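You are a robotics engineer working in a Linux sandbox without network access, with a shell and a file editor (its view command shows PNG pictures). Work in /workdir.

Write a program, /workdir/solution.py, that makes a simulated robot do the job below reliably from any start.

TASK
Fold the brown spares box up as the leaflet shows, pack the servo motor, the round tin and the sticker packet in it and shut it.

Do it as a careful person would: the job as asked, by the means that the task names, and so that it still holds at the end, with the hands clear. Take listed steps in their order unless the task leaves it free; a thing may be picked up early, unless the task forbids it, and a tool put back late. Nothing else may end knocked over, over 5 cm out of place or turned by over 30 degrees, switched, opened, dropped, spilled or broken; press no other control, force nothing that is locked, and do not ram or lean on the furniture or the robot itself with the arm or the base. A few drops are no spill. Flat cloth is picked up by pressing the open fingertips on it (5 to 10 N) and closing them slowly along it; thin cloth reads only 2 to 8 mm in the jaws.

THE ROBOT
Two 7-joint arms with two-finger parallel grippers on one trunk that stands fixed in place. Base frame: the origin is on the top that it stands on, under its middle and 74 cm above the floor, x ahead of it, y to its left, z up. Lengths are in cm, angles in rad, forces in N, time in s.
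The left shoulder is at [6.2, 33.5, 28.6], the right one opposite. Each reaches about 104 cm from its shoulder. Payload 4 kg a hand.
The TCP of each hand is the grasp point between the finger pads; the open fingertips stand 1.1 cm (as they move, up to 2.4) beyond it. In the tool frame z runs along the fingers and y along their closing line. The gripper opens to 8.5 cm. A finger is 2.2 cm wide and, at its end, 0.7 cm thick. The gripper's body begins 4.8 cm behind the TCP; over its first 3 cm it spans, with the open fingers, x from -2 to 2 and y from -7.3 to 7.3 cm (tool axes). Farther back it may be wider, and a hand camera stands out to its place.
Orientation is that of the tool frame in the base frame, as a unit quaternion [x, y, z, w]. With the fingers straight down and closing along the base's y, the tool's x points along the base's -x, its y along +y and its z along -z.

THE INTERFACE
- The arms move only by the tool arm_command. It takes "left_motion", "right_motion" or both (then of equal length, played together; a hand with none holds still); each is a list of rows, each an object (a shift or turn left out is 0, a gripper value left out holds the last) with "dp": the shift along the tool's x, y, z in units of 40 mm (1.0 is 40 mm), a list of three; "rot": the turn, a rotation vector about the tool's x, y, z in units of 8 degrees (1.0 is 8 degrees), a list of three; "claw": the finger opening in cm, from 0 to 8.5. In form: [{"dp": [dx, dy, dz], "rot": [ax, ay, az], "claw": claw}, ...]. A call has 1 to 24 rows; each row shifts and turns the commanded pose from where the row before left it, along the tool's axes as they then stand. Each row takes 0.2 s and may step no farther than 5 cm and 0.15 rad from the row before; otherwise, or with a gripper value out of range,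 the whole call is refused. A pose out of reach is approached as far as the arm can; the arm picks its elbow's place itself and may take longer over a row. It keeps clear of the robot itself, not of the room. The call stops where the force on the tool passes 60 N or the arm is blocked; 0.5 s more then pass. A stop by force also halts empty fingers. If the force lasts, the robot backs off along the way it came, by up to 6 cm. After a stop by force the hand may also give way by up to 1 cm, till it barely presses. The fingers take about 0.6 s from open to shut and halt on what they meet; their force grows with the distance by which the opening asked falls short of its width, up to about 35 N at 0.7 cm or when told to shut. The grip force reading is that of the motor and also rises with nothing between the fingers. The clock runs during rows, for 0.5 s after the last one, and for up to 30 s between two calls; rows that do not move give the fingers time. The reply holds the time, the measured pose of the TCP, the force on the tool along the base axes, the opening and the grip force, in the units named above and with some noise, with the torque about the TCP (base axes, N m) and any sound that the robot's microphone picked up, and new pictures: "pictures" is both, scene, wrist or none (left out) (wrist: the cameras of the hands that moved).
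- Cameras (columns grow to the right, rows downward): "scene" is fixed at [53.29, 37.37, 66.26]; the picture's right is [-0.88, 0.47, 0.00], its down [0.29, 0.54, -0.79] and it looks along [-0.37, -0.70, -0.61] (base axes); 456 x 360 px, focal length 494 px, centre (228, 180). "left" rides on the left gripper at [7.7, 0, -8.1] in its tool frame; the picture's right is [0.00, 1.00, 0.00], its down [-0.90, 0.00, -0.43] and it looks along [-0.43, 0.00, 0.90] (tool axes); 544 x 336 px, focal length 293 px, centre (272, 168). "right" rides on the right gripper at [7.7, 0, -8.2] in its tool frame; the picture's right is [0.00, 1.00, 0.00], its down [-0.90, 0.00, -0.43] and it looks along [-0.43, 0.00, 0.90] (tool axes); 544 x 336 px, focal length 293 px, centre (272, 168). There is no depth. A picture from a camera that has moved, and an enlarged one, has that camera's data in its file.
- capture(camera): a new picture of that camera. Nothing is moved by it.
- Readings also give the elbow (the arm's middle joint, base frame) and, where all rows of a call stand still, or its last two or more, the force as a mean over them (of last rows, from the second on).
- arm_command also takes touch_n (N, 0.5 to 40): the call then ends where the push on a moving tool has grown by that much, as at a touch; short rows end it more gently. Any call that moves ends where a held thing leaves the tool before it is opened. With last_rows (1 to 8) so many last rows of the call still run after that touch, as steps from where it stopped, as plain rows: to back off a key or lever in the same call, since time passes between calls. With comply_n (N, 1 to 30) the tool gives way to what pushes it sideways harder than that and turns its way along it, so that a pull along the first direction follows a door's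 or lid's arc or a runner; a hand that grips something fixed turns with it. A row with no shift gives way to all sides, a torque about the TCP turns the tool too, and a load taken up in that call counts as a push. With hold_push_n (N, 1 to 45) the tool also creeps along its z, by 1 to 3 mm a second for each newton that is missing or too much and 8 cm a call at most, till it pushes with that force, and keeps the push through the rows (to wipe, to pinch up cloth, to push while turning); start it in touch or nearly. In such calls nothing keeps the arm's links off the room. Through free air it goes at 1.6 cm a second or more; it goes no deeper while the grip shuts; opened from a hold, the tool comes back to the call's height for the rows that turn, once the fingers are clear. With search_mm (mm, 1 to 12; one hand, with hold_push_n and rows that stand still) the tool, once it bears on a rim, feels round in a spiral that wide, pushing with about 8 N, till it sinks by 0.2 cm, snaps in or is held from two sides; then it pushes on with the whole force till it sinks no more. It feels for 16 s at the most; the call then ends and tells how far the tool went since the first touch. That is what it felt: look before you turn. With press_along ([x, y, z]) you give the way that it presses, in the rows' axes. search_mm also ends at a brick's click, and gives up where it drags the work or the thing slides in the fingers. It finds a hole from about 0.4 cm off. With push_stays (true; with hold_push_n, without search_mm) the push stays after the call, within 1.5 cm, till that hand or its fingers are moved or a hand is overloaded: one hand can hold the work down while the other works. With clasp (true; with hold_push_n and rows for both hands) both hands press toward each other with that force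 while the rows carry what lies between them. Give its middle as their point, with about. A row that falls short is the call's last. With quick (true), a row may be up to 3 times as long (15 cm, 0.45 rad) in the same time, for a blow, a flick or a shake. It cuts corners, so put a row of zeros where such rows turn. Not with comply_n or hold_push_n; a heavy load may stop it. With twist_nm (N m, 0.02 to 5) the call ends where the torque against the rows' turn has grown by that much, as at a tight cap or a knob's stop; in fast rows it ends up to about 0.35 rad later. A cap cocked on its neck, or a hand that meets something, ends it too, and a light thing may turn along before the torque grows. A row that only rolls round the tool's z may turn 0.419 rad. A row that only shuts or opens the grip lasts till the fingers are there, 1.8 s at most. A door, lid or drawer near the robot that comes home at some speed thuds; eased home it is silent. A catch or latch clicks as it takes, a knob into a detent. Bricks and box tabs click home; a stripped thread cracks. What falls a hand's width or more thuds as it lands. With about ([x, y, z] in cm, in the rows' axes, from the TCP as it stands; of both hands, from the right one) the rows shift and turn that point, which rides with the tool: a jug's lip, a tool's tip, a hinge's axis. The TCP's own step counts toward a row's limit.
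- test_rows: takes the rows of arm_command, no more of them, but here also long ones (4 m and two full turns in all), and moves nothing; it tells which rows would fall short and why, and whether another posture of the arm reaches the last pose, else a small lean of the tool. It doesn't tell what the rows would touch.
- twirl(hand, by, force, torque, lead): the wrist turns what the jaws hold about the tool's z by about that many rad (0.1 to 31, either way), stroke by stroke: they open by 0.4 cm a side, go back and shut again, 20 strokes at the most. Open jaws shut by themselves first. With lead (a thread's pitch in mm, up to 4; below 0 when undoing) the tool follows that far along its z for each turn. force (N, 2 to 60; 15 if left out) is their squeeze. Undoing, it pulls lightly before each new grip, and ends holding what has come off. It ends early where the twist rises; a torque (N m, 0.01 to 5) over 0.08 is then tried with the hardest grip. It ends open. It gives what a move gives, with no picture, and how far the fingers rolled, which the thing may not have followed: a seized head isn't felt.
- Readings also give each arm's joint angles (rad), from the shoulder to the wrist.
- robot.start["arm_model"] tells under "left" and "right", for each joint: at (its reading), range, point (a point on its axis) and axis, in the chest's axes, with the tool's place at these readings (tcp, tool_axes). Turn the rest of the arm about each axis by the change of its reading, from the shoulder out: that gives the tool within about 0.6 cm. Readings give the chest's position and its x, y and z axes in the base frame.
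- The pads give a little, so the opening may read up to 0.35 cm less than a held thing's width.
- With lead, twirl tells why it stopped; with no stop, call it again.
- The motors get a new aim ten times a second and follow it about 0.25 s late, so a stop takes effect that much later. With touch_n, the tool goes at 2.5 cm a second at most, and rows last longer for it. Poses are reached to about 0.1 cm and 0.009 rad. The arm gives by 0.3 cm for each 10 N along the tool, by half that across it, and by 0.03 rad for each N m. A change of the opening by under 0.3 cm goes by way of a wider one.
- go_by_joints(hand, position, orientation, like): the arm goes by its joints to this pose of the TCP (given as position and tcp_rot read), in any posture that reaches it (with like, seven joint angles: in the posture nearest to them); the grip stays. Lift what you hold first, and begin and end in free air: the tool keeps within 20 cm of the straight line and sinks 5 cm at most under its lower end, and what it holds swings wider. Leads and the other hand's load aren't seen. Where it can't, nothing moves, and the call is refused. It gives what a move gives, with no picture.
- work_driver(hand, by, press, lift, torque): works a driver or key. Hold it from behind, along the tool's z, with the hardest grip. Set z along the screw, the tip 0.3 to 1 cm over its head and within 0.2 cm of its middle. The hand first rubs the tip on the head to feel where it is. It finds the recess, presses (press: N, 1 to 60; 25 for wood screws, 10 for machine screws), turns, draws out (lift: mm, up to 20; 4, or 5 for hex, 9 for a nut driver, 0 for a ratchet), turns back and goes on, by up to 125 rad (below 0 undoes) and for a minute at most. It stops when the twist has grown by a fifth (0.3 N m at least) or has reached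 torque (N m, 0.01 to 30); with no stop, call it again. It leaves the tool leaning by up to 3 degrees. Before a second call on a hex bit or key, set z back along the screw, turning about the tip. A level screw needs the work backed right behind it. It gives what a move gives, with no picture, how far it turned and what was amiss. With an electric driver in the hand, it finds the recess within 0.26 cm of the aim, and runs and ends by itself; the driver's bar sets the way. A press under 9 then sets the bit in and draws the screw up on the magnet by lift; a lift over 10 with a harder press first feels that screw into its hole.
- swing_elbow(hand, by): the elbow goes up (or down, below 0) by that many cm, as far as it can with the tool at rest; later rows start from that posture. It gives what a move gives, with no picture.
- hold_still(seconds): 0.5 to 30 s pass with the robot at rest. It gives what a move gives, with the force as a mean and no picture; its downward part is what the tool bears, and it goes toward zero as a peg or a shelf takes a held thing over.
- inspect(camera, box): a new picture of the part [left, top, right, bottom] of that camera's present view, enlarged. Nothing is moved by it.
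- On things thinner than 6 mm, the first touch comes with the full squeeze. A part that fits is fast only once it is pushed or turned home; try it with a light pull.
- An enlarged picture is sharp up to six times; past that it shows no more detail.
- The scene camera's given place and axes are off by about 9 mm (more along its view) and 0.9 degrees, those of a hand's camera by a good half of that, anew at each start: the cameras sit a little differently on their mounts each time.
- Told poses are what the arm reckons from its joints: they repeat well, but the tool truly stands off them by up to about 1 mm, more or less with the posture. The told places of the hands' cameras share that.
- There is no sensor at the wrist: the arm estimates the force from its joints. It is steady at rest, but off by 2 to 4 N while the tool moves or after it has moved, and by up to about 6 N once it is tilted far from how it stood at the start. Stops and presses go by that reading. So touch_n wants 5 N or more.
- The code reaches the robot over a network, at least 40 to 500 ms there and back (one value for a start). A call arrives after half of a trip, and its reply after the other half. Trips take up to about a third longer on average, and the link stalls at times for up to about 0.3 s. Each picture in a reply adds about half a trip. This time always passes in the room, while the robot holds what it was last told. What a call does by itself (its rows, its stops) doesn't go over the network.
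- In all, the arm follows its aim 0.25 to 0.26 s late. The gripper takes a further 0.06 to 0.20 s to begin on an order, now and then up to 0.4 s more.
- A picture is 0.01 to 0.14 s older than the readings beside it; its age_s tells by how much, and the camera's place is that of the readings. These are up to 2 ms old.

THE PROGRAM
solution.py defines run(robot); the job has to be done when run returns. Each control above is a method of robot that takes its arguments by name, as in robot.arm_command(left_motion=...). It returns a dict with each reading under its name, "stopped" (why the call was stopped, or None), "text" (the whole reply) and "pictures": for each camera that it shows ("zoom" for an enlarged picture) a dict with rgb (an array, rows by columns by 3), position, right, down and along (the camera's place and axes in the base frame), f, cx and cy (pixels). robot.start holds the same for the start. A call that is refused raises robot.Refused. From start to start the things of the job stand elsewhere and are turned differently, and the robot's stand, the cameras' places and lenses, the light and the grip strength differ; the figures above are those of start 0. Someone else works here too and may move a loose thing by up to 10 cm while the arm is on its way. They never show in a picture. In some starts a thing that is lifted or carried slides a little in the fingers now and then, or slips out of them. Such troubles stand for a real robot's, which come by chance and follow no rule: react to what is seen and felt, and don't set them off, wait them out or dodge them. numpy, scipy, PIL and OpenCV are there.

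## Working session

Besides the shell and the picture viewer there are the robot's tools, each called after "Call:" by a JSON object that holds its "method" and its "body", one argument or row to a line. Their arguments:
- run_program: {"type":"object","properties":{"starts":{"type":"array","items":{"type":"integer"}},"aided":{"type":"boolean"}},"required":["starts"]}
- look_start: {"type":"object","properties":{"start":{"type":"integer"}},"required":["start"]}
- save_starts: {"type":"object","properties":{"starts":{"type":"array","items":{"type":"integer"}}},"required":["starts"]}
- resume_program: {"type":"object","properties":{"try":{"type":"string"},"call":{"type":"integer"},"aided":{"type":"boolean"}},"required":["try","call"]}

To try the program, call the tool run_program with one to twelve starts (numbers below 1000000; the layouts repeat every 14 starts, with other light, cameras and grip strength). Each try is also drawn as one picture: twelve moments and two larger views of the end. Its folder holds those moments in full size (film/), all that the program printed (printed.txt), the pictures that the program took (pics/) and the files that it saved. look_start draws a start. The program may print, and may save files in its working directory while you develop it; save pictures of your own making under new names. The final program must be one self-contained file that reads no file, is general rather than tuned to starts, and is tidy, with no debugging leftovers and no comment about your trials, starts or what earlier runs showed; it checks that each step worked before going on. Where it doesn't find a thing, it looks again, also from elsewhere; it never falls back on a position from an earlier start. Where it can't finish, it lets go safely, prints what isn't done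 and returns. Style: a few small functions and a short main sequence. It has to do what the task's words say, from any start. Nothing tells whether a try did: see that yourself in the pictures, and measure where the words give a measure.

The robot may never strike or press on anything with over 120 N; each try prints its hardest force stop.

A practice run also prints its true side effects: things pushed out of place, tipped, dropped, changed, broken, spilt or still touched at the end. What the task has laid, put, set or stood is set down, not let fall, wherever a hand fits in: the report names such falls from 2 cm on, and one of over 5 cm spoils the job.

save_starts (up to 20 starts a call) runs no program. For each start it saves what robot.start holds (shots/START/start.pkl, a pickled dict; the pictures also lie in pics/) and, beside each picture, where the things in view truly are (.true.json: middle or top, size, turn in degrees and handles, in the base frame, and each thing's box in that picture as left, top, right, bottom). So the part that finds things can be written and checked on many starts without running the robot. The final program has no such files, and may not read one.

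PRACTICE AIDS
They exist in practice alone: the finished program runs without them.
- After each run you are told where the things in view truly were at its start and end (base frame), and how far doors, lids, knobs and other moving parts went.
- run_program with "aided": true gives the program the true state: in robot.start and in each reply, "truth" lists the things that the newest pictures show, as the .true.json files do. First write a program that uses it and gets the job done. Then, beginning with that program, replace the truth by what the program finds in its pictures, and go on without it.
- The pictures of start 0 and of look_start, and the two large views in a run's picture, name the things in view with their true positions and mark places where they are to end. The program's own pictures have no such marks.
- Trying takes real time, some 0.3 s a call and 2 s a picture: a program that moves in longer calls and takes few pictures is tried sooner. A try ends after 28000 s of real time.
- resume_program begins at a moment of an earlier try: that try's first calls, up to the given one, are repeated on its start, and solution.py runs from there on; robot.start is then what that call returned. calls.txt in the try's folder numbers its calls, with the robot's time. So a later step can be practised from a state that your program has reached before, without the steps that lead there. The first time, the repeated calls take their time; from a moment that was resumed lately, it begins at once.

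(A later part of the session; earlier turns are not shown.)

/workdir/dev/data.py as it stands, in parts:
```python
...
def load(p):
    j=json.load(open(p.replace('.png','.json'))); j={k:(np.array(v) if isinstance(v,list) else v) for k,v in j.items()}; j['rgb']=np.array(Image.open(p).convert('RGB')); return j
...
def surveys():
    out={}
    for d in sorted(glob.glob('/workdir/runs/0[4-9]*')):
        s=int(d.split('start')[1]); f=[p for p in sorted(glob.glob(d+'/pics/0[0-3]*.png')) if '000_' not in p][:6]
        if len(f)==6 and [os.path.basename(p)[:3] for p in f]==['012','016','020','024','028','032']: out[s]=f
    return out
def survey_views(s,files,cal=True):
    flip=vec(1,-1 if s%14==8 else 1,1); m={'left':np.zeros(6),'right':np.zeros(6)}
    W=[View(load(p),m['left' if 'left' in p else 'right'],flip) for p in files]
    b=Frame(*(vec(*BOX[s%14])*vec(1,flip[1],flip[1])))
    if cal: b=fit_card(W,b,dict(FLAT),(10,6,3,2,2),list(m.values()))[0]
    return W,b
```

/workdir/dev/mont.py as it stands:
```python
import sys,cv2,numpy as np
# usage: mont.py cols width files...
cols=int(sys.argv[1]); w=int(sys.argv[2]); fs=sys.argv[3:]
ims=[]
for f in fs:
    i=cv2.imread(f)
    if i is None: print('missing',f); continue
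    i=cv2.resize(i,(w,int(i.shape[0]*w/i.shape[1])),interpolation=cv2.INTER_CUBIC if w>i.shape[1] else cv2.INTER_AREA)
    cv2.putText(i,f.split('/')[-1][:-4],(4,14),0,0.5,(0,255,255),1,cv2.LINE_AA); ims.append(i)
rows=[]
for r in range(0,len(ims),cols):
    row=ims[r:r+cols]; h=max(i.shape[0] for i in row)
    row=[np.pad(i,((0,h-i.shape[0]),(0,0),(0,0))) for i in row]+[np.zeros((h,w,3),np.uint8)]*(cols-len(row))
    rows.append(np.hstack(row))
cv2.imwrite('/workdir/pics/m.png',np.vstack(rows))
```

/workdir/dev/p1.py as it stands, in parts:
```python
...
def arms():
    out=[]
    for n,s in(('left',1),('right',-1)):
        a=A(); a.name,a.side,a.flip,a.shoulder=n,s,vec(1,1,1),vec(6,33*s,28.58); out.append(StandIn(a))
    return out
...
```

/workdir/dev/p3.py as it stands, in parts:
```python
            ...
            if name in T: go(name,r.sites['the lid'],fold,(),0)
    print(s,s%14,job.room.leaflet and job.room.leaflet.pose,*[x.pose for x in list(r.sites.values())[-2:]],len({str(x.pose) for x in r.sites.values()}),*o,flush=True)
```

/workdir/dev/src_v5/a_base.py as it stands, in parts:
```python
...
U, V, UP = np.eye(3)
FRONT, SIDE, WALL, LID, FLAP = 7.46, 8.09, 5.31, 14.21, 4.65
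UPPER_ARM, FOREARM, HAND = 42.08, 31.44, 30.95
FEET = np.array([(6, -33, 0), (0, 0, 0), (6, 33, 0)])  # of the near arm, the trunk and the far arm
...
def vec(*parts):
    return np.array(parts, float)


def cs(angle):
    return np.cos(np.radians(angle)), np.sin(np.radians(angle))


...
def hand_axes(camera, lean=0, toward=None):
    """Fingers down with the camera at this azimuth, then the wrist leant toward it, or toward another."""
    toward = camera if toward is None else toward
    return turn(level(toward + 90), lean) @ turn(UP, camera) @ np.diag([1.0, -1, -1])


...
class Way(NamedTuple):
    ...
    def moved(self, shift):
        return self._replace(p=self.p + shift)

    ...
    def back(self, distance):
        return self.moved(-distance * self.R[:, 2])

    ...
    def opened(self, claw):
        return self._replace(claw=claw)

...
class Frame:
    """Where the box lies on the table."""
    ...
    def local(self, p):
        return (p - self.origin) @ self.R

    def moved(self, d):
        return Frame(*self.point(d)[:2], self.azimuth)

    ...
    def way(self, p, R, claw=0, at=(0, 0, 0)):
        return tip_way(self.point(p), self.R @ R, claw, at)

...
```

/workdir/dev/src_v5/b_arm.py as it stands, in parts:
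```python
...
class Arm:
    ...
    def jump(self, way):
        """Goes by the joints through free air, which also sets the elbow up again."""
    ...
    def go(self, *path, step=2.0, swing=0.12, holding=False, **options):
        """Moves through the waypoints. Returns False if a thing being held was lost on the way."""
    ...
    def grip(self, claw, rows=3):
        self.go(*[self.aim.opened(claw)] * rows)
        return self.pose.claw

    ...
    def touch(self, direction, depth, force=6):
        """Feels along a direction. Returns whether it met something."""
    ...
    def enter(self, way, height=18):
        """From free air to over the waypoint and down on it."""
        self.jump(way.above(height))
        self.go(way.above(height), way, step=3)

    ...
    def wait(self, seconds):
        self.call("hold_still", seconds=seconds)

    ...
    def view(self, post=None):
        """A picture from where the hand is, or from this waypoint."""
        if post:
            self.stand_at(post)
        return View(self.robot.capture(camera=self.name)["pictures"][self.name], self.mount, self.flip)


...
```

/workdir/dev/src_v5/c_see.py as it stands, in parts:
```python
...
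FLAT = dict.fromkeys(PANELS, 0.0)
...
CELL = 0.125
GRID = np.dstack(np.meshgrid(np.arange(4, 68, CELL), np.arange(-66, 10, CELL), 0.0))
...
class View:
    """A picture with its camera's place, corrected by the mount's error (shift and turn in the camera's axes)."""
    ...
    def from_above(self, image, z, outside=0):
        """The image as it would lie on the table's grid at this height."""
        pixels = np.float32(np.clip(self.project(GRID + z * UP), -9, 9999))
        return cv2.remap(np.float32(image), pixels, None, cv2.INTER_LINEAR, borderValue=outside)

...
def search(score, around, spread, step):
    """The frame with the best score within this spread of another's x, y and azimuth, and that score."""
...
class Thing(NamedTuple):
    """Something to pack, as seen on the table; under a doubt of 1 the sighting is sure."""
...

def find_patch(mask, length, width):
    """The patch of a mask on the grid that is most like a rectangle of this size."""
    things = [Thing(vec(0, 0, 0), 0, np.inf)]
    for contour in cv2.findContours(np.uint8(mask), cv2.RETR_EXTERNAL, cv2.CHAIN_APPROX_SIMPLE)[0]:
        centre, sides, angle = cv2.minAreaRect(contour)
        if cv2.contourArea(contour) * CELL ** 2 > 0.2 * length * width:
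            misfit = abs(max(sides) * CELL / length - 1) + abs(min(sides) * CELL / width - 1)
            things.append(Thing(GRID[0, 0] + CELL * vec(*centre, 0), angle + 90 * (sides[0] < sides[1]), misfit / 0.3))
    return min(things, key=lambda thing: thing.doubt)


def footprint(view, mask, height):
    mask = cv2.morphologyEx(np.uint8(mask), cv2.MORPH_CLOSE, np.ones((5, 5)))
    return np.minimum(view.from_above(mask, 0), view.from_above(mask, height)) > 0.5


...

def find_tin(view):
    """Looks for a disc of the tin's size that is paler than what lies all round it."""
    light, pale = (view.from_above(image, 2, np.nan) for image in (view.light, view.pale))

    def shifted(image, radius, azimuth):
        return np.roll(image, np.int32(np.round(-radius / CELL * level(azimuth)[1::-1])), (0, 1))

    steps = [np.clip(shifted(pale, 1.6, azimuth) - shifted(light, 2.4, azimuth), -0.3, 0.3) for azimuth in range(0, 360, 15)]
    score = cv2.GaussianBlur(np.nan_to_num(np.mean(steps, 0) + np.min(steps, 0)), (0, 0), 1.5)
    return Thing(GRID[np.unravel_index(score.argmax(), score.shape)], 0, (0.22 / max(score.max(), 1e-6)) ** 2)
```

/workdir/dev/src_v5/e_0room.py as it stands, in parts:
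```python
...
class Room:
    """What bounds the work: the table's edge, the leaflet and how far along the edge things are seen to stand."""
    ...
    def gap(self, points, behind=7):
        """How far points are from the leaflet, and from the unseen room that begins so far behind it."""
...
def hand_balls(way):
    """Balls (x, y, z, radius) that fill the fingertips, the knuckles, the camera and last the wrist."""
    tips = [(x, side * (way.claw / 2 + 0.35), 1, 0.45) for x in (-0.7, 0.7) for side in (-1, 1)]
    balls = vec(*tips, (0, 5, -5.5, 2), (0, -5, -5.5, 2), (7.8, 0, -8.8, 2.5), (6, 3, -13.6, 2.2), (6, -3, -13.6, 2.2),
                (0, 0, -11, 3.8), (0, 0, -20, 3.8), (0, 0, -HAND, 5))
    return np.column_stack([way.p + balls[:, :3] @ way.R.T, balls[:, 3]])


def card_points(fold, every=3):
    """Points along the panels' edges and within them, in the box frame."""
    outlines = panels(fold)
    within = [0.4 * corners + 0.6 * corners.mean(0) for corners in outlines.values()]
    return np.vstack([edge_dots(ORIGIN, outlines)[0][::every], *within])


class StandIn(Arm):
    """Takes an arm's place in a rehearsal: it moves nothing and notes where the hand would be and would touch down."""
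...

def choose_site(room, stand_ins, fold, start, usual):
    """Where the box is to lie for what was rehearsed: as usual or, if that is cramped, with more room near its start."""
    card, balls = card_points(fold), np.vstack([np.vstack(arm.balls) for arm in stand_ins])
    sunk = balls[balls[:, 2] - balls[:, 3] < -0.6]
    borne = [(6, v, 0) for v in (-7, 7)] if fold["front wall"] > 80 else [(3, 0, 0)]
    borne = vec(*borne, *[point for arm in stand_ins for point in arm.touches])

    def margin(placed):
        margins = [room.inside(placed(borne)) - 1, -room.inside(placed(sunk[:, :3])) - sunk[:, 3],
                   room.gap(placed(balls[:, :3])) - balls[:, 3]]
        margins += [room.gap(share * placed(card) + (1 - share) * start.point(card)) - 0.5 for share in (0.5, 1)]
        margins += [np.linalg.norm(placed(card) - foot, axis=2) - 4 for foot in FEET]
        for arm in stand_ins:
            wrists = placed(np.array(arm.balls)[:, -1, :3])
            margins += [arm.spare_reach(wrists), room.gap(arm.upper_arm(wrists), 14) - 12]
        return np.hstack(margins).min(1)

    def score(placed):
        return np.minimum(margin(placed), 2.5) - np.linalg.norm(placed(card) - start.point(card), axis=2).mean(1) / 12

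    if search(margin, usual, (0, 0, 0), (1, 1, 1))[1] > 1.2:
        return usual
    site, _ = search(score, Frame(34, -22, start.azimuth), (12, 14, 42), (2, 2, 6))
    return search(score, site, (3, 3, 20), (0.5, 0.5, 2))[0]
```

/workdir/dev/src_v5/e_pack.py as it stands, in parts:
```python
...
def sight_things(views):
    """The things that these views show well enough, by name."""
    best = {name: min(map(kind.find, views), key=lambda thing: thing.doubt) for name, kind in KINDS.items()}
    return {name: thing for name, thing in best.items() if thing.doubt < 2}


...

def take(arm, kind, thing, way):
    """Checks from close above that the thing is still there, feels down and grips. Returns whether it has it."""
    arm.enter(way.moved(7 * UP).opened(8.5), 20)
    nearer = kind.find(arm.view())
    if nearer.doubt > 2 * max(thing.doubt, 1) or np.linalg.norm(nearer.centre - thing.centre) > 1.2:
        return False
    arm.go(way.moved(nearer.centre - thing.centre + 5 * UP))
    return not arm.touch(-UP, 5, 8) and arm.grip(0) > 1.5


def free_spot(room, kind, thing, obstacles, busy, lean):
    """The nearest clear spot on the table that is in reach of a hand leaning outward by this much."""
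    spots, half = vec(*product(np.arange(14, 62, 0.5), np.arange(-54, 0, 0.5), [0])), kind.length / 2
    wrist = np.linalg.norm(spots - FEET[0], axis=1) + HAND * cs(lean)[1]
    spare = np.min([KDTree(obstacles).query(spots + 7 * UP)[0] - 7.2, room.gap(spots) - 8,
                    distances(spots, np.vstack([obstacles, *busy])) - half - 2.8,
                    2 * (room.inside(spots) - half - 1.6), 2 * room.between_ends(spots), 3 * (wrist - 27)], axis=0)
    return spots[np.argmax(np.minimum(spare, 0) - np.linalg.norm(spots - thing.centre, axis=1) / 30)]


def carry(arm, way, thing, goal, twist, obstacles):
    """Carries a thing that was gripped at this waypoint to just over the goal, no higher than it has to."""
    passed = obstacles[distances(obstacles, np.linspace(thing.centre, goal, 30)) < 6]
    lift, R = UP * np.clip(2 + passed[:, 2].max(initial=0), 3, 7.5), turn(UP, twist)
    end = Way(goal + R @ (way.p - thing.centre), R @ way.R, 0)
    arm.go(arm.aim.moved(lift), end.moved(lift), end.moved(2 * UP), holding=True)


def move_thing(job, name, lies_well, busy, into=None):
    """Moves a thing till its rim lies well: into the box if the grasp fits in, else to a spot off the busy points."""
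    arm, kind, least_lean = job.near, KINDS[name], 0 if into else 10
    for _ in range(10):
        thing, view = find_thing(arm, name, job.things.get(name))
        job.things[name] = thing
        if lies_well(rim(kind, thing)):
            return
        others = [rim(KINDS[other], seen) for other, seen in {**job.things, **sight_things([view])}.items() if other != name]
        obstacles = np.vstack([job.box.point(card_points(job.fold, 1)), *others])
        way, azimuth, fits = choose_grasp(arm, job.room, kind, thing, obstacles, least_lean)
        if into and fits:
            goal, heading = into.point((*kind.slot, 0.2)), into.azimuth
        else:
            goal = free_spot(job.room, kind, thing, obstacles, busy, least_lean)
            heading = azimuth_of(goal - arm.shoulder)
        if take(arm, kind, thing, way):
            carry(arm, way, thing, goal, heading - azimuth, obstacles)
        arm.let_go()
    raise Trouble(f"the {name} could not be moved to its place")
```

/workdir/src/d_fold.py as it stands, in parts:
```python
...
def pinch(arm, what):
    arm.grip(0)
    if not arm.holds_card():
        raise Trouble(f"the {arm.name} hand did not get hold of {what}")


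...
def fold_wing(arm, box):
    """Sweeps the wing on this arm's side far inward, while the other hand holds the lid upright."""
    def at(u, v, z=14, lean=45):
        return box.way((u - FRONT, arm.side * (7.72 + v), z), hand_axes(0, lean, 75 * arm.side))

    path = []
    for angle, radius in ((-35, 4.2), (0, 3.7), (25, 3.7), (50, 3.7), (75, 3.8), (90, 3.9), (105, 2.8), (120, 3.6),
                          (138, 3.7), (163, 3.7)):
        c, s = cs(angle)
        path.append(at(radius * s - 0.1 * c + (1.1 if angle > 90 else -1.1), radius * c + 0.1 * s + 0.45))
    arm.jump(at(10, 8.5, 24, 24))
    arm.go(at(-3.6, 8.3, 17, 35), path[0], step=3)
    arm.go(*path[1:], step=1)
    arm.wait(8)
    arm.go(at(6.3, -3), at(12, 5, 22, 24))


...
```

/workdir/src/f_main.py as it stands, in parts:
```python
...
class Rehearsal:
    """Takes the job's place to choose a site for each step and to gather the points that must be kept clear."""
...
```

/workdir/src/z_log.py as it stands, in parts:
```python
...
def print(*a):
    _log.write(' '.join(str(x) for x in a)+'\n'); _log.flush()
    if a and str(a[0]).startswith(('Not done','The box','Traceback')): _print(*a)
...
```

```bash
cd /workdir; cat > dev/p6.py <<'EOF'
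exec(open('/workdir/dev/data.py').read())
room=Room.__new__(Room); room.edge=Frame(61.1,-16.4,-44.8); room.leaflet=Frame(34.3,7,-131)
for site in ((37.5,-22.5,-1.8),(34,-21,-12)):
    box=Frame(*site)
    def at(u, v, z=14, lean=45):
        return box.way((u - FRONT, (7.72 + v), z), hand_axes(0, lean, 75))
    for angle, radius in ((-35, 4.2), (0, 3.7), (25, 3.7),(50, 3.7), (90, 3.9), (163, 3.7)):
        c, s = cs(angle)
        w=at(radius * s - 0.1 * c + (1.1 if angle > 90 else -1.1), radius * c + 0.1 * s + 0.45)
        B=hand_balls(w); print(angle,(room.gap(B[:,:3])-B[:,3])[4:], room.leaflet.local(B[-4,:3]),room.leaflet.local(B[-2,:3]))
EOF
python3 dev/p6.py; python3 - <<'EOF'
import cv2,numpy as np,glob
f=sorted(glob.glob('/workdir/runs/077_start134/pics/*_scene.png'))
print(f[-9:])
EOF
cd /workdir; python3 dev/mont.py 2 700 runs/071_start47/pics/4{27,71}_scene.png
```

```text
-35 [16.2  8.2  6.7  9.6  4.8  9.5  8.2  7.4] [ 3.   4.6 22.1] [ 3.8 -0.6 29.8]
0 [14.7  6.7  5.2  8.1  3.3  8.   6.7  5.7] [ 1.2  6.2 22.1] [ 2.   1.1 29.8]
25 [14.1  6.1  4.5  7.5  2.7  7.3  6.1  4.9] [ 0.5  7.6 22.1] [ 1.3  2.5 29.8]
50 [14.   6.   4.5  7.4  2.6  7.3  6.   4.8] [ 0.4  9.2 22.1] [ 1.2  4.1 29.8]
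90 [14.9  6.9  5.4  8.3  3.5  8.2  7.   5.9] [ 1.5 11.6 22.1] [ 2.3  6.4 29.8]
163 [17.6  9.6  8.  11.   6.2 10.9  9.5  9. ] [ 4.6 13.5 22.1] [ 5.4  8.3 29.8]
-35 [14.9  6.2  5.9  8.7  3.4  7.6  6.1  4.4] [ 1.4  4.3 22.1] [ 1.2 -0.9 29.8]
0 [13.7  5.   4.7  7.4  2.2  6.4  4.9  3. ] [-0.1  6.2 22.1] [-0.2  1.  29.8]
25 [13.3  4.6  4.3  7.   1.8  6.   4.5  2.5] [-0.6  7.7 22.1] [-0.7  2.5 29.8]
50 [13.4  4.7  4.4  7.2  2.   6.2  4.7  2.7] [-0.4  9.3 22.1] [-0.5  4.1 29.8]
90 [14.7  6.   5.7  8.5  3.2  7.5  5.9  4.2] [ 1.1 11.4 22.1] [ 1.   6.2 29.8]
163 [17.6  8.9  8.6 11.4  6.1 10.3  8.7  7.6] [ 4.5 12.7 22.1] [ 4.4  7.5 29.8]
['/workdir/runs/077_start134/pics/029_scene.png', '/workdir/runs/077_start134/pics/031_scene.png', '/workdir/runs/077_start134/pics/033_scene.png', '/workdir/runs/077_start134/pics/035_scene.png', '/workdir/runs/077_start134/pics/037_scene.png', '/workdir/runs/077_start134/pics/039_scene.png', '/workdir/runs/077_start134/pics/041_scene.png', '/workdir/runs/077_start134/pics/043_scene.png', '/workdir/runs/077_start134/pics/045_scene.png']
```

```bash
cd /workdir; python3 - <<'EOF'
import pickle,cv2,numpy as np
ims=[]
for n in (408,411,414):
    D=pickle.load(open(f'runs/070_start148/v{n}_thing.pkl','rb')); p=D['pics'][0]; print(p['position'],p['along']); ims.append(p['rgb'][...,::-1])
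cv2.imwrite('pics/m.png',np.hstack(ims))
EOF
grep -n servo runs/070_start120/log.txt | cut -c1-100
```

```text
[34.03 50.56 33.78] [-0.0053 -0.6515 -0.7585]
[30.46 44.93 14.69] [-0.6824 -0.2205 -0.6969]
[32.44 45.6  21.03] [-0.6812 -0.2197 -0.6983]
54:[434] servo mot [ 20.6 -41.9] 159 d0.6
55:[437] servo mot [ 21.1 -41.3] 137 d1.4
56:[445] servo mot [ 31.9 -38.1] 174 d0.5
57:[448] servo mot [ 32.1 -38.1] 174 d0.3
58:[456] servo mot [ 35.  -26.3] 7 d0.5
```

View /workdir/pics/m.png

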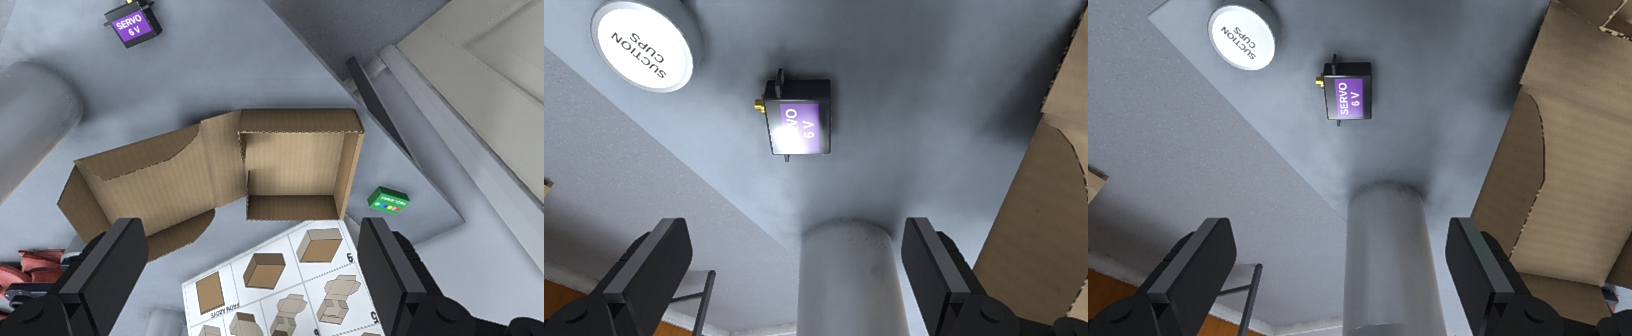

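```bash
cd /workdir; cat > dev/p7.py <<'EOF'
exec(open('/workdir/dev/data.py').read())
from scipy.ndimage import binary_fill_holes
def parts(view):
    pur=(view.red > 0.2) & (view.yellow < -0.35)
    purple = cv2.morphologyEx(np.uint8(pur), cv2.MORPH_CLOSE, np.ones((5, 5)))
    label = find_patch(view.from_above(purple, 2) > 0.5, 3.2, 2.1)
    dark=(view.light < np.median(view.light) - 0.7) & (view.brown < 0.4)
    case = find_patch(footprint(view, dark, 2), 4.8, 3.8)
    case2 = find_patch(footprint(view, dark|pur, 2), 4.8, 3.8)
    # glare joined to the label
    white=view.picture['rgb'].min(2)>185
    n,lab=cv2.connectedComponents(np.uint8(white|(purple>0)))
    keep=np.isin(lab,np.unique(lab[purple>0]))
    label2=find_patch(view.from_above(keep, 2) > 0.5, 3.2, 2.1)
    lax=cv2.morphologyEx(np.uint8((view.red > 0.06) & (view.yellow < -0.12)), cv2.MORPH_CLOSE, np.ones((9, 9)))
    label3=find_patch(view.from_above(lax, 2) > 0.5, 3.2, 2.1)
    return label,case,case2,label2,label3
n=0
for d in sorted(glob.glob('/workdir/runs/0[67]*')):
    if not os.path.exists(d+'/log.txt'): continue
    for m in re.finditer(r'\[(\d+)\] servo mot .* d([\d.]+|inf)',open(d+'/log.txt').read()):
        f=f'{d}/v{int(m[1]):03d}_thing.pkl'
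        if not os.path.exists(f): continue
        D=pickle.load(open(f,'rb')); v=View(D['pics'][0],D['mounts'][0],vec(1,D['flip'],1))
        P=parts(v); n+=1
        if P[0].doubt>0.8 or n%12==0: print(d[-12:],m[1],*[f'{t.centre[:2]}{t.azimuth%180:.0f} d{t.doubt:.1f} |' for t in P])
print(n)
EOF
python3 dev/p7.py 2>&1 | cut -c1-200 | head -60
```

```text
/065_start30 305 [0. 0.]0 dinf | [64.8  7.2]47 d4.3 | [64.8  7.2]47 d4.3 | [0. 0.]0 dinf | [0. 0.]0 dinf |
/065_start33 301 [0. 0.]0 dinf | [62.4  6.7]53 d4.8 | [62.4  6.7]53 d4.8 | [0. 0.]0 dinf | [0. 0.]0 dinf |
/065_start35 315 [0. 0.]0 dinf | [62.   6.1]53 d6.1 | [62.   6.1]53 d6.1 | [0. 0.]0 dinf | [0. 0.]0 dinf |
/065_start35 329 [ 33.1 -20.1]0 d0.4 | [12.4 -3.8]124 d22.2 | [ 32.7 -19.9]0 d1.0 | [ 33.1 -20.1]0 d0.4 | [ 33.1 -20. ]0 d0.7 |
/065_start40 311 [0. 0.]0 dinf | [6.6 6.2]98 d3.0 | [6.6 6.2]98 d3.0 | [0. 0.]0 dinf | [0. 0.]0 dinf |
/065_start43 304 [0. 0.]0 dinf | [62.5  5.4]52 d7.1 | [62.5  5.4]52 d7.1 | [0. 0.]0 dinf | [0. 0.]0 dinf |
/066_start49 338 [0. 0.]0 dinf | [63.5  6.4]51 d5.4 | [63.5  6.4]51 d5.4 | [0. 0.]0 dinf | [0. 0.]0 dinf |
/066_start49 352 [ 32.7 -19.8]0 d0.2 | [12.5 -3.6]125 d20.4 | [ 32.6 -19.9]11 d1.2 | [ 32.7 -19.8]0 d0.2 | [ 32.7 -19.8]0 d0.9 |
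/066_start51 317 [ 33.6 -37.8]0 d2.7 | [6.5 5.4]121 d5.4 | [6.5 5.4]121 d5.4 | [ 33.6 -37.8]0 d2.7 | [ 33.5 -37.7]0 d1.9 |
/066_start54 310 [0. 0.]0 dinf | [60.7  6.5]55 d5.0 | [60.7  6.5]55 d5.0 | [0. 0.]0 dinf | [0. 0.]0 dinf |
070_start120 437 [ 21.1 -41.3]137 d1.4 | [  7.7 -24.3]129 d7.9 | [  7.7 -24.3]129 d7.9 | [ 21.1 -41.3]137 d1.4 | [ 20.7 -41.8]157 d0.4 |
070_start120 448 [ 32.1 -38.1]174 d0.3 | [ 33.1 -37.5]131 d0.8 | [ 32.2 -38. ]172 d0.2 | [ 32.1 -38.1]174 d0.3 | [ 32.  -38.1]174 d0.6 |
070_start148 411 [0. 0.]0 dinf | [  7.3 -25.9]135 d5.9 | [  7.3 -25.9]135 d5.9 | [0. 0.]0 dinf | [ 20.6 -41.8]162 d0.2 |
070_start148 417 [0. 0.]0 dinf | [  7.3 -25.8]134 d6.0 | [  7.3 -25.8]134 d6.0 | [0. 0.]0 dinf | [ 20.6 -41.8]160 d0.3 |
070_start148 423 [0. 0.]0 dinf | [  7.4 -25.2]132 d6.6 | [  7.4 -25.2]132 d6.6 | [ 20.4 -42.1]162 d1.5 | [ 20.6 -41.7]158 d0.4 |
070_start148 429 [0. 0.]0 dinf | [  7.5 -24.7]131 d7.0 | [  7.5 -24.7]131 d7.0 | [0. 0.]0 dinf | [ 20.6 -41.8]159 d0.2 |
070_start148 435 [0. 0.]0 dinf | [  7.5 -24.2]130 d7.4 | [  7.5 -24.2]130 d7.4 | [ 20.4 -42.1]162 d1.5 | [ 20.6 -41.8]162 d0.3 |
070_start148 438 [ 20.5 -41.7]158 d0.5 | [  5.3 -20.9]131 d2.6 | [ 20.9 -41.7]162 d1.2 | [ 20.5 -41.7]158 d0.5 | [ 20.5 -41.8]161 d0.7 |
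070_start148 441 [0. 0.]0 dinf | [  7.5 -24.2]130 d7.3 | [  7.5 -24.2]130 d7.3 | [ 20.4 -42.1]162 d1.5 | [ 20.6 -41.7]156 d0.3 |
070_start148 447 [0. 0.]0 dinf | [  7.4 -25.1]132 d6.5 | [  7.4 -25.1]132 d6.5 | [ 20.3 -42.1]160 d1.4 | [ 20.6 -41.8]158 d0.2 |
070_start148 453 [0. 0.]0 dinf | [  7.4 -24.9]132 d6.6 | [  7.4 -24.9]132 d6.6 | [ 20.3 -42.1]162 d1.5 | [ 20.6 -41.7]156 d0.4 |
070_start148 459 [0. 0.]0 dinf | [  7.5 -24.7]131 d7.0 | [  7.5 -24.7]131 d7.0 | [ 20.3 -42.1]162 d1.5 | [ 20.6 -41.8]162 d0.3 |
070_start148 465 [0. 0.]0 dinf | [  7.4 -25.3]133 d6.5 | [  7.4 -25.3]133 d6.5 | [0. 0.]0 dinf | [ 20.6 -41.7]157 d0.2 |
/070_start44 279 [0. 0.]0 dinf | [65.6  6.4]47 d4.5 | [65.6  6.4]47 d4.5 | [0. 0.]0 dinf | [0. 0.]0 dinf |
/070_start44 285 [ 38.5 -38.8]16 d0.3 | [ 31.5 -52.6]55 d4.0 | [ 38.7 -38.9]30 d0.7 | [ 38.5 -38.8]16 d0.3 | [ 38.5 -38.8]16 d0.6 |
/070_start46 303 [0. 0.]0 dinf | [60.9  7.3]53 d3.7 | [60.9  7.3]53 d3.7 | [0. 0.]0 dinf | [0. 0.]0 dinf |
/070_start47 305 [0. 0.]0 dinf | [64.3  6.1]49 d4.6 | [64.3  6.1]49 d4.6 | [0. 0.]0 dinf | [0. 0.]0 dinf |
/070_start63 317 [0. 0.]0 dinf | [60.4  6. ]55 d5.9 | [60.4  6. ]55 d5.9 | [0. 0.]0 dinf | [0. 0.]0 dinf |
/070_start63 323 [ 38.1 -50.1]95 d0.4 | [ 38.  -50.4]93 d0.4 | [ 38.  -50.4]93 d0.4 | [ 38.1 -50.1]95 d0.4 | [ 38.1 -50.1]93 d0.7 |
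73
```

```bash
cd /workdir; python3 - <<'EOF'
import pickle,cv2,numpy as np
ims=[]
for r,n in (('134',36),('148',36),('134',51)):
    D=pickle.load(open(f'runs/070_start{r}/v{n:03d}_thing.pkl','rb')); p=D['pics'][0]; print(p['position'],p['along']); ims.append(p['rgb'][...,::-1])
cv2.imwrite('pics/m.png',np.hstack(ims))
EOF
cat runs/070_start120/log.txt | cut -c1-120 | sed -n '4,12p;44,75p'
```

```text
[63.98  9.49 22.71] [-0.5389  0.2195 -0.8133]
[63.35 10.66 22.63] [-0.5412  0.2099 -0.8144]
[37.07 34.76 32.11] [-0.0019 -0.4292 -0.9033]
[25] sticker p [ 34.3 -35.3] 160 d0.1
[28] sticker p [ 34.7 -35.4] 160 d0.3
[36] sticker p [ 21.8 -49.4] 133 d0.2
[40] [ 20.  -16.4 -50.2] q0.91
[41] round tin [ 42. -28.] 0 d0.1
[44] round tin [ 42.4 -27.9] 0 d0.2
[52] round tin [ 54.5 -13.2] 0 d0.2
[56] [ 20.  -16.4 -50.2] q0.91
drag
[389] [ 35.4 -21.5 -12.4] q0.78 W+=95
[389] [ 35.4 -21.5 -12.4] q0.78 W+=98
[389] [ 35.4 -21.5 -12.4] q0.78 W+=96
[402] [ 35.8 -21.7 -12.4] q0.81 W-=93
[402] [ 35.8 -21.7 -12.4] q0.81 W-=93
[402] [ 35.8 -21.7 -12.4] q0.81 W-=94
[402] [ 35.8 -21.7 -12.5] q0.81 W-=97
[421] [ 35.8 -21.7 -12.5] q0.89 BW=30 W+=94 W-=96 FL=63
shift
[433] [ 38.4 -23.1   1.9] q0.89
[434] servo mot [ 20.6 -41.9] 159 d0.6
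[437] servo mot [ 21.1 -41.3] 137 d1.4
[445] servo mot [ 31.9 -38.1] 174 d0.5
[448] servo mot [ 32.1 -38.1] 174 d0.3
[456] servo mot [ 35.  -26.3] 7 d0.5
[457] round tin [ 12.1 -10.1] 0 d2.1
[460] round tin [ 54.5 -13.2] 0 d0.2
[463] round tin [ 54.5 -13.1] 0 d0.2
[471] round tin [ 41.  -23.2] 0 d0.2
[472] sticker p [0. 0.] 0 dinf
[475] sticker p [ 21.8 -49.2] 135 d0.2
[478] sticker p [ 21.8 -49.3] 135 d0.1
[486] sticker p [ 34.8 -20.3] 0 d0.1
[490] [ 38.4 -23.6   2.6] q0.89 BW=30
[514] [ 39.3 -23.5   2.3] q0.99 BW=86 LID=93
The box is folded, packed and shut.
```

View /workdir/pics/m.png

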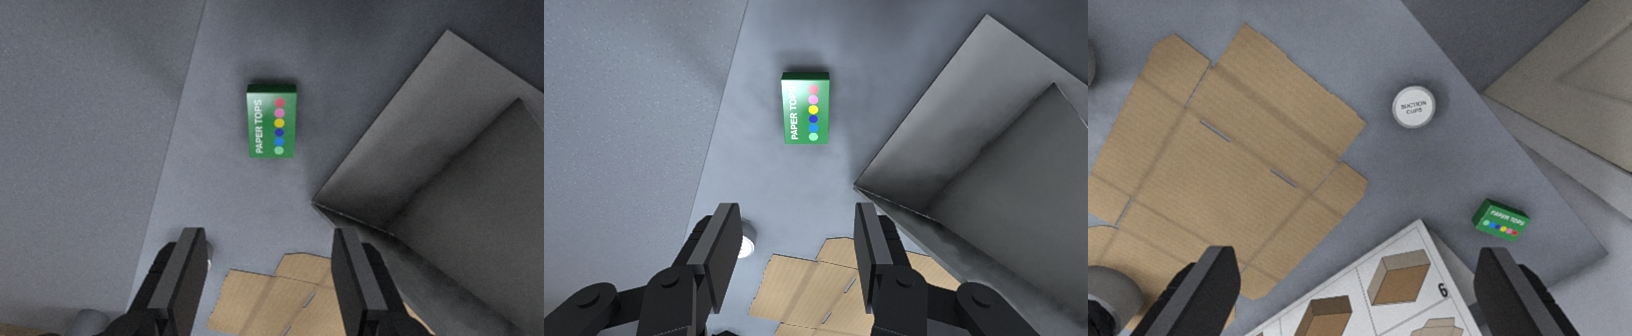

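```bash
cd /workdir; cp -r src dev/src_v6; python3 - <<'EOF'
s=open('src/c_see.py').read()
old=s[s.index('def find_patch'):s.index('def find_tin')]
new='''def find_patch(view, masks, heights, length, width):
    """The patch in any of the masks that, laid on all these heights, is most like a rectangle of this size."""
    things = [Thing(vec(0, 0, 0), 0, np.inf)]
    for mask in masks:
        mask = cv2.morphologyEx(np.uint8(mask), cv2.MORPH_CLOSE, np.ones((7, 7)))
        footprint = np.all([view.from_above(mask, z) > 0.5 for z in heights], axis=0)
        for contour in cv2.findContours(np.uint8(footprint), cv2.RETR_EXTERNAL, cv2.CHAIN_APPROX_SIMPLE)[0]:
            centre, sides, angle = cv2.minAreaRect(contour)
            if cv2.contourArea(contour) * CELL ** 2 > 0.2 * length * width:
                misfit = abs(max(sides) * CELL / length - 1) + abs(min(sides) * CELL / width - 1)
                things.append(Thing(GRID[0, 0] + CELL * vec(*centre, 0), angle + 90 * (sides[0] < sides[1]), misfit / 0.3))
    return min(things, key=lambda thing: thing.doubt)


def find_packet(view):
    """Goes by its green, which glare may pale."""
    return find_patch(view, [(view.red < -tint) & (view.yellow > 0) for tint in (0.3, 0.11)], (0, 1.8), 5.5, 3.6)


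def find_servo(view):
    """Goes by the purple label, which glare may pale, or with more doubt by the black case."""
    label = find_patch(view, [(view.red > tint) & (view.yellow < -1.8 * tint) for tint in (0.2, 0.065)], [2], 3.2, 2.1)
    case = find_patch(view, [(view.light < np.median(view.light) - 0.7) & (view.brown < 0.4)], (0, 2), 4.8, 3.8)
    return label if label.doubt < 2.5 else case._replace(doubt=1.5 + case.doubt)


'''
s=s.replace(old,new); open('src/c_see.py','w').write(s)
s=open('src/e_pack.py').read()
old=s[s.index('def take('):s.index('def free_spot')]
new='''def take(arm, kind, thing, way):
    """Checks from close above that the thing is still there, feels down and grips. Returns whether it has it."""
    arm.enter(way.moved(7 * UP).opened(8.5), 20)
    for _ in range(2):
        nearer = kind.find(arm.view())
        if nearer.doubt < 2 * max(thing.doubt, 1) and np.linalg.norm(nearer.centre - thing.centre) < 1.2:
            arm.go(way.moved(nearer.centre - thing.centre + 5 * UP))
            return not arm.touch(-UP, 5, 8) and arm.grip(0) > 1.5
        arm.go(arm.aim.back(4))
    return False


'''
s=s.replace(old,new)
s=s.replace('''            carry(arm, way, thing, goal, heading - azimuth, obstacles)
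''','''            carry(arm, way, thing, goal, heading - azimuth, obstacles)
            job.things[name] = thing._replace(centre=goal)
''')
open('src/e_pack.py','w').write(s)
s=open('src/d_fold.py').read()
old=s[s.index('    arm.jump(at(10, 8.5, 24, 24))'):s.index('    arm.go(*path[1:], step=1)\n    arm.wait(8)')]
new='''    arm.grip(0)
    for way in (at(10, 8.5, 24, 24), at(-3.6, 8.3, 17, 35), path[0]):
        arm.jump(way)
'''
s=s.replace(old,new); open('src/d_fold.py','w').write(s)
EOF
cat > dev/p7.py <<'EOF'
exec(open('/workdir/dev/data.py').read())
n=0; ch=0
for d in sorted(glob.glob('/workdir/runs/0[67]*')):
    if not os.path.exists(d+'/log.txt'): continue
    for m in re.finditer(r'\[(\d+)\] (servo mot|sticker p) \[(.*)\] (-?\d+) d([\d.]+|inf)',open(d+'/log.txt').read()):
        f=f'{d}/v{int(m[1]):03d}_thing.pkl'
        if not os.path.exists(f): continue
        D=pickle.load(open(f,'rb')); v=View(D['pics'][0],D['mounts'][0],vec(1,D['flip'],1))
        t=(find_servo if m[2][1]=='e' else find_packet)(v); n+=1
        c=np.array(m[3].split(),float); dd=float(m[5])
        if (min(dd,t.doubt)<2.7) and (np.linalg.norm(c-t.centre[:2])>0.3 or abs(dd-t.doubt)>0.6 or abs((t.azimuth-float(m[4])+90)%180-90)>6): print(d[-12:],m[0],'->',f'{t.centre[:2]}{t.azimuth%180:.0f} d{t.doubt:.1f}')
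print(n)
EOF
python3 dev/p7.py 2>&1 | cut -c1-200 | head -70
```

```text
s/063_start8 [37] sticker p [0. 0.] 0 dinf -> [ 35.8 -35.6]70 d1.9
s/063_start8 [40] sticker p [ 33.5 -34.6] 72 d1.3 -> [ 34.3 -35. ]161 d0.4
/066_start51 [317] servo mot [6.5 5.4] 121 d6.9 -> [ 33.5 -37.7]0 d1.9
/066_start78 [36] sticker p [0. 0.] 0 dinf -> [ 54.7 -13.5]23 d0.1
/066_start92 [36] sticker p [ 54.3 -13.8] 22 d0.9 -> [ 54.4 -14.2]22 d0.0
070_start120 [437] servo mot [ 21.1 -41.3] 137 d1.4 -> [ 20.7 -41.9]160 d0.3
070_start134 [36] sticker p [0. 0.] 0 dinf -> [ 54.2 -13.5]22 d0.1
070_start148 [36] sticker p [ 53.7 -13.9] 22 d0.9 -> [ 53.9 -14.3]22 d0.1
070_start148 [411] servo mot [  7.3 -25.9] 135 d7.4 -> [ 20.6 -41.8]162 d0.2
070_start148 [417] servo mot [  7.3 -25.8] 134 d7.5 -> [ 20.6 -41.8]160 d0.2
070_start148 [423] servo mot [  7.4 -25.2] 132 d8.1 -> [ 20.6 -41.7]158 d0.4
070_start148 [429] servo mot [  7.5 -24.7] 131 d8.5 -> [ 20.6 -41.8]159 d0.2
070_start148 [435] servo mot [  7.5 -24.2] 130 d8.9 -> [ 20.6 -41.8]162 d0.3
070_start148 [441] servo mot [  7.5 -24.2] 130 d8.8 -> [ 20.6 -41.7]156 d0.3
070_start148 [447] servo mot [  7.4 -25.1] 132 d8.0 -> [ 20.6 -41.8]158 d0.2
070_start148 [453] servo mot [  7.4 -24.9] 132 d8.1 -> [ 20.6 -41.7]156 d0.4
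070_start148 [459] servo mot [  7.5 -24.7] 131 d8.5 -> [ 20.6 -41.8]161 d0.3
070_start148 [465] servo mot [  7.4 -25.3] 133 d8.0 -> [ 20.6 -41.7]157 d0.2
/070_start63 [348] sticker p [0. 0.] 0 dinf -> [ 11.  -50.1]25 d1.8
182
```

```bash
cd /workdir; grep "sticker" runs/070_start63/log.txt | cut -c1-80 | head -8; python3 - <<'EOF'
s=open('src/e_0room.py').read()
old='''    balls = vec(*tips, (0, 5, -5.5, 2), (0, -5, -5.5, 2), (7.8, 0, -8.8, 2.5), (6, 3, -13.6, 2.2), (6, -3, -13.6, 2.2),
                (0, 0, -11, 3.8), (0, 0, -20, 3.8), (0, 0, -HAND, 5))
'''
new='''    balls = vec(*tips, (0, 5, -5.5, 2), (0, -5, -5.5, 2), (7.8, 0, -8.8, 2.5), (7, 4.5, -13.6, 2.6),
                (7, -4.5, -13.6, 2.6), (0, 0, -11, 3.8), (0, 0, -20, 3.8), (0, 0, -HAND, 5))
'''
assert old in s
open('src/e_0room.py','w').write(s.replace(old,new))
EOF
sed -i 's/\*\[x.pose for x in list(r.sites.values())\[-2:\]\]/*dict.fromkeys(str(x.pose) for x in r.sites.values())/' dev/p3.py; time python3 dev/p3.py 8 | cut -c1-520
```

```text
[348] sticker p [0. 0.] 0 dinf
[351] sticker p [ 10.  -51.4] 38 d0.0
[354] sticker p [ 10.  -51.4] 37 d0.2
[362] sticker p [ 26.4 -51. ] 49 d0.1
[365] sticker p [ 26.3 -50.9] 50 d0.1
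[374] sticker p [ 32.4 -13.2] 180 d0.2
22 8 [  34.     6.7 -132. ] [ 38.5 -32.  -42.1] [ 38.5 -28.  -28.1] [ 37.5 -26.5 -26.1] [ 40.  -28.  -22.1] [ 36.5 -32.5 -36.1] [ 39.5 -29.  -24.1] [ 37.5 -24.  -18.1] [ 36.5 -23.   -2.1] [ 38.5 -23.5   3.9] 9 stick[ 34.2 -35.1]>[ 54.  -14.5] i6.2 l10 c3.1/2.1 r16.0 round[ 42.1 -27.6]>[ 24.5 -48. ] i3.8 l10 c4.2/2.9 r5.4 servo[ 21.3 -42.2]>[ 32.5 -39. ] i4.4 l15 c3.9/1.7 r11.4 servo in l0 c3.5 round in l5 c10.9 stick in l0 c1.6
36 8 [  33.7    7.  -131. ] [ 39.  -32.  -39.6] [ 38.  -28.5 -27.6] [ 37.  -27.5 -29.6] [ 40.  -27.5 -23.6] [ 36.5 -32.  -35.6] [ 39.5 -29.  -25.6] [ 39.  -24.  -11.6] [ 36.5 -22.5  -1.6] [ 38.5 -23.5   4.4] 9 stick[ 34.5 -34.9]>[ 54.5 -13.5] i6.5 l10 c3.0/2.3 r15.2 round[ 42.2 -27.8]>[ 23.5 -49.5] i3.7 l10 c4.2/3.0 r5.7 servo[ 20.9 -41.6]>[ 32.5 -39. ] i4.6 l20 c2.7/1.8 r14.0 servo in l0 c1.4 round in l5 c12.5 stick in l0 c1.7
50 8 [  33.7    7.7 -130. ] [ 39.5 -30.5 -40.1] [ 38.5 -26.5 -26.1] [ 40.  -27.  -24.1] [ 37.  -31.5 -34.1] [ 39.  -28.5 -24.1] [ 37.5 -24.  -18.1] [ 37.  -22.5  -2.1] [ 38.5 -22.5   3.9] 8 stick[ 34.5 -35.2]>[ 54. -14.] i6.8 l10 c3.3/2.7 r15.8 round[ 42.  -27.8]>[ 27. -45.] i3.5 l10 c4.0/3.0 r5.8 servo[ 21.5 -42. ]>[ 32.5 -38.5] i4.3 l15 c3.8/2.0 r11.2 servo in l0 c3.4 round in l5 c8.5 stick in l0 c2.1
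8 8 [  33.7    7.  -131. ] [ 38.5 -32.5 -39.6] [ 38.  -28.5 -27.6] [ 37.  -27.5 -31.6] [ 40.  -27.5 -23.6] [ 36.5 -32.  -35.6] [ 39.5 -29.  -25.6] [ 39.  -24.  -11.6] [ 36.5 -22.5  -1.6] [ 38.5 -23.    4.4] 9 stick[ 34.5 -34.9]>[ 54.5 -13.5] i6.4 l10 c3.1/2.3 r15.2 round[ 42.  -27.4]>[ 23.  -49.5] i4.0 l10 c4.1/2.6 r5.3 servo[ 20.9 -41.8]>[ 32.5 -39. ] i4.5 l20 c2.3/2.2 r14.0 servo in l0 c1.7 round in l5 c13.0 stick in l0 c1.7
64 8 [  33.7    7.3 -130. ] [ 26. -33.   0.] [ 37.5 -25.5 -22. ] [ 39.5 -26.  -20. ] [ 36.5 -31.5 -34. ] [ 39.5 -28.  -24. ] [ 39.  -23.5 -14. ] [ 37.  -22.5  -2. ] [ 38.  -22.5   2. ] 8 stick[ 34.3 -34.9]>[ 54. -13.] i7.1 l10 c3.1/1.8 r15.5 servo[ 21.6 -41.9]>[ 21.5 -50. ] i3.5 l15 c3.8/12.0 r7.2 round[ 42.  -27.2]>[ 56.5 -16.5] i2.9 l10 c4.2/0.4 r14.4 servo[ 21.5 -50. ]>[ 32.5 -38. ] i4.4 l5 c14.7/1.5 r5.8 servo in l0 c3.5 round in l0 c1.6 stick in l0 c1.2
106 8 [  34.    7. -132.] [ 38.  -33.  -40.3] [ 38.5 -28.  -28.3] [ 37.5 -27.  -32.3] [ 40.  -27.5 -24.3] [ 36.5 -32.5 -36.3] [ 39.5 -29.  -24.3] [ 38.  -24.  -16.3] [ 37.  -23.   -2.3] [ 38.5 -23.5   3.7] 9 stick[ 34.3 -35. ]>[ 54.  -14.5] i6.4 l10 c3.1/2.4 r16.0 round[ 42.1 -27.6]>[ 23.  -49.5] i3.8 l10 c4.2/2.9 r5.3 servo[ 20.7 -41.6]>[ 32.5 -39. ] i4.4 l20 c2.6/1.9 r14.0 servo in l0 c1.4 round in l5 c12.7 stick in l0 c1.8
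78 8 [  33.7    7.3 -130. ] [ 39.5 -31.  -39.7] [ 39.5 -27.5 -29.7] [ 38.  -26.5 -31.7] [ 40.  -26.5 -23.7] [ 37.  -31.5 -35.7] [ 39.5 -29.  -23.7] [ 39.  -24.  -11.7] [ 37.  -22.5  -1.7] [ 38.5 -23.    4.3] 9 stick[ 34.5 -34.9]>[ 55.  -13.5] i6.1 l10 c3.1/2.9 r14.7 round[ 42.2 -27.2]>[ 23.  -49.5] i3.9 l10 c4.3/2.3 r5.3 servo in l15 c2.0 round in l5 c13.0 stick in l0 c2.3
92 8 [  34.    7. -130.] [ 39.  -32.  -39.8] [ 38.5 -28.  -27.8] [ 37.5 -27.  -29.8] [ 40.  -27.  -23.8] [ 37.  -32.  -35.8] [ 39.5 -29.  -23.8] [ 39.  -24.  -11.8] [ 37.  -22.5  -1.8] [ 38.5 -23.5   4.2] 9 stick[ 34.4 -35.1]>[ 55.5 -14. ] i5.5 l10 c3.1/3.2 r14.4 round[ 42.2 -27.6]>[ 23.5 -49.5] i3.7 l10 c4.2/3.0 r5.7 servo[ 20.7 -41.8]>[ 32.5 -39. ] i4.6 l20 c2.6/1.8 r14.0 servo in l0 c1.4 round in l5 c12.5 stick in l0 c2.6
120 8 [  34.     7.3 -131. ] [ 40.  -30.5 -40.1] [ 40.  -27.  -30.1] [ 38.5 -25.5 -28.1] [ 40.  -27.  -24.1] [ 36.5 -31.5 -34.1] [ 39.5 -29.  -24.1] [ 39.  -24.  -10.1] [ 37.5 -23.   -2.1] [ 38.5 -23.    3.9] 9 stick[ 34.3 -35. ]>[ 22.  -49.5] i4.2 l10 c3.0/2.5 r4.6 round[ 42.1 -27.5]>[ 55.5 -14.5] i5.4 l10 c4.3/3.7 r14.6 servo[ 20.6 -41.7]>[ 32.5 -38.5] i4.6 l20 c1.1/1.8 r13.9 servo in l0 c1.4 round in l0 c3.2 stick in l5 c13.1
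134 8 [  33.7    7.  -131. ] [ 37.5 -33.5 -39.8] [ 38.  -27.5 -25.8] [ 40.  -27.5 -23.8] [ 37.  -32.  -35.8] [ 39.5 -29.  -23.8] [ 39.  -24.  -11.8] [ 36.5 -22.5  -1.8] [ 38.5 -23.    4.2] 8 stick[ 34.5 -34.8]>[ 54.5 -13.5] i6.7 l10 c2.9/2.3 r15.2 servo[ 21.5 -42.1]>[ 23.  -46.5] i5.8 l15 c3.8/8.0 r5.9 round[ 42.2 -27.8]>[ 56.  -17.5] i2.8 l10 c4.2/0.3 r15.1 servo[ 23.  -46.5]>[ 32.5 -39. ] i4.4 l10 c10.1/1.9 r8.7 servo in l0 c3.4 round in l0 c0.8 stick in l0 c1.7
148 8 [  34.     6.7 -130. ] [ 39.  -32.  -39.9] [ 38.  -27.  -25.9] [ 40.  -27.  -23.9] [ 36.5 -31.5 -33.9] [ 39.5 -29.  -23.9] [ 37.5 -24.  -17.9] [ 36.5 -22.5  -1.9] [ 38.  -23.    2.1] 8 stick[ 34.4 -35.3]>[ 54.  -14.5] i6.4 l10 c3.3/2.2 r16.0 round[ 42.2 -27.8]>[ 22.5 -49.5] i3.6 l10 c4.3/2.5 r4.9 servo[ 20.7 -41.7]>[ 32.5 -38.5] i4.4 l20 c2.3/1.9 r13.9 servo in l0 c1.5 round in l5 c13.6 stick in l0 c1.6
real	1m19.332s
user	1m19.149s
sys	0m0.495s
```

```bash
cd /workdir; python3 - <<'EOF'
s=open('src/e_0room.py').read()
old='''    within = [0.4 * corners + 0.6 * corners.mean(0) for corners in outlines.values()]
'''
new='''    within = [share * corners + (1 - share) * corners.mean(0) for corners in outlines.values() for share in (0.15, 0.55)]
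'''
assert old in s
s=s.replace(old,new)
old="margins += [np.linalg.norm(placed(card) - foot, axis=2) - 4 for foot in FEET]"
assert old in s
s=s.replace(old,"margins += [3 * (np.linalg.norm(placed(card) - foot, axis=2) - 4.5) for foot in FEET]")
open('src/e_0room.py','w').write(s)
EOF
cat > dev/p8.py <<'EOF'
exec(open('/workdir/dev/data.py').read())
class A: pass
import sys
src=open('/workdir/src/e_0room.py').read(); src=src[src.index('def choose_site'):]
src=src.replace("return np.hstack(margins).min(1)","LAST[:]=[m.min() if m.size else 99 for m in margins]; LAST.append(np.argmin(margins[2][0])%12); return np.hstack(margins).min(1)")
src=src.replace("return search(score, site, (3, 3, 20), (0.5, 0.5, 2))[0]","r=search(score, site, (3, 3, 20), (0.5, 0.5, 2))[0]; search(margin,r,(0,0,0),(1,1,1)); print('  ',r.pose,np.array(LAST)); return r")
LAST=[]; exec(src)
for s,f in surveys().items():
    if str(s) not in sys.argv[1:]: continue
    W,b=survey_views(s,f)
    job=A(); job.arms=[]
    for n,sd in(('left',1),('right',-1)):
        a=A(); a.name,a.side,a.flip,a.shoulder=n,sd,vec(1,1,1),vec(6,33*sd,28.58); job.arms.append(StandIn(a))
    T=sight_things(W); job.box,job.fold,job.room=b,dict(FLAT),Room(W,b,T.values())
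    r=Rehearsal(job); print(s,'borne sunk gap card2 feet3 farreach farupper nearreach nearupper ball')
    for st in(fold_tray,fold_lid,shut_box): st(r)
EOF
python3 dev/p8.py 64 134
```

```text
64 borne sunk gap card2 feet3 farreach farupper nearreach nearupper ball
   [ 39.5 -30.5 -40. ] [  0.8  99.    0.7   2.1   2.3  20.   41.2 109.3   2.8   0.8   1.5  45.8   8. ]
   [ 37.5 -25.5 -22. ] [  2.6  99.    2.5   4.7   4.8   7.1  26.9 107.1  12.1   8.3   2.6  45.5   6. ]
   [ 39.5 -26.  -20. ] [  4.2  99.    2.5   4.7   4.6   8.4  32.9 111.7   7.6   5.5   2.5  42.6   6. ]
   [ 36.5 -31.5 -32. ] [  2.3  99.    2.5   7.    7.7   2.7  35.4 116.3   7.3   6.2   3.1  49.9   8. ]
   [ 38.5 -29.  -24. ] [  2.8  10.9  12.1   7.6   7.2   3.8  35.5 117.   10.7  11.    2.7  42.9   4. ]
   [ 38. -25. -10.] [  5.5  99.    7.9   5.8   3.9   2.6  33.9 114.9   2.5   6.6  12.2  43.5   5. ]
   [ 33. -22. -14.] [ 5.7 99.   0.7  3.2  2.8  1.2 14.7 99.4  2.5  1.4  0.8 41.8  8. ]
   [ 38.  -22.5   2. ] [  1.4  99.    1.2   1.6   0.9  27.   56.8 137.5   4.6   1.1   0.8  28.3   6. ]
134 borne sunk gap card2 feet3 farreach farupper nearreach nearupper ball
   [ 37.5 -33.5 -39.8] [  0.7  99.    0.7   3.6   4.9   9.2  42.4 116.3   1.8   1.5   1.   46.7   8. ]
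   [ 38.  -27.5 -25.8] [  2.5  99.    2.9   5.9   5.7   7.5  31.6 111.5   9.5   7.5   2.7  45.5   6. ]
   [ 40.  -27.5 -23.8] [  2.9  99.    2.9   5.4   5.    9.9  36.4 114.6   5.1   4.5   2.7  42.4   8. ]
   [ 36.  -32.  -33.8] [  2.9  99.    2.4   6.4   7.4   2.4  35.2 115.8   6.6   6.    2.4  49.8   8. ]
   [ 38.5 -30.  -25.8] [  2.6  10.9  12.1   7.3   7.2   3.5  37.3 119.    9.9  10.9   2.6  42.9   4. ]
   [ 38.  -25.   -9.8] [  6.   99.    7.3   5.8   3.4   2.7  34.1 115.1   2.6   6.7  12.3  43.    5. ]
   [ 37.5 -25.   44.2] [  2.6  99.    5.8   2.6   3.7   2.6  85.7 155.5   8.8   7.9   7.8  37.6   8. ]
   [ 37.  -26.   32.2] [  1.2  99.    1.1   3.3   3.7  23.6  89.4 161.4  15.7   7.1   0.9  26.3  11. ]
```

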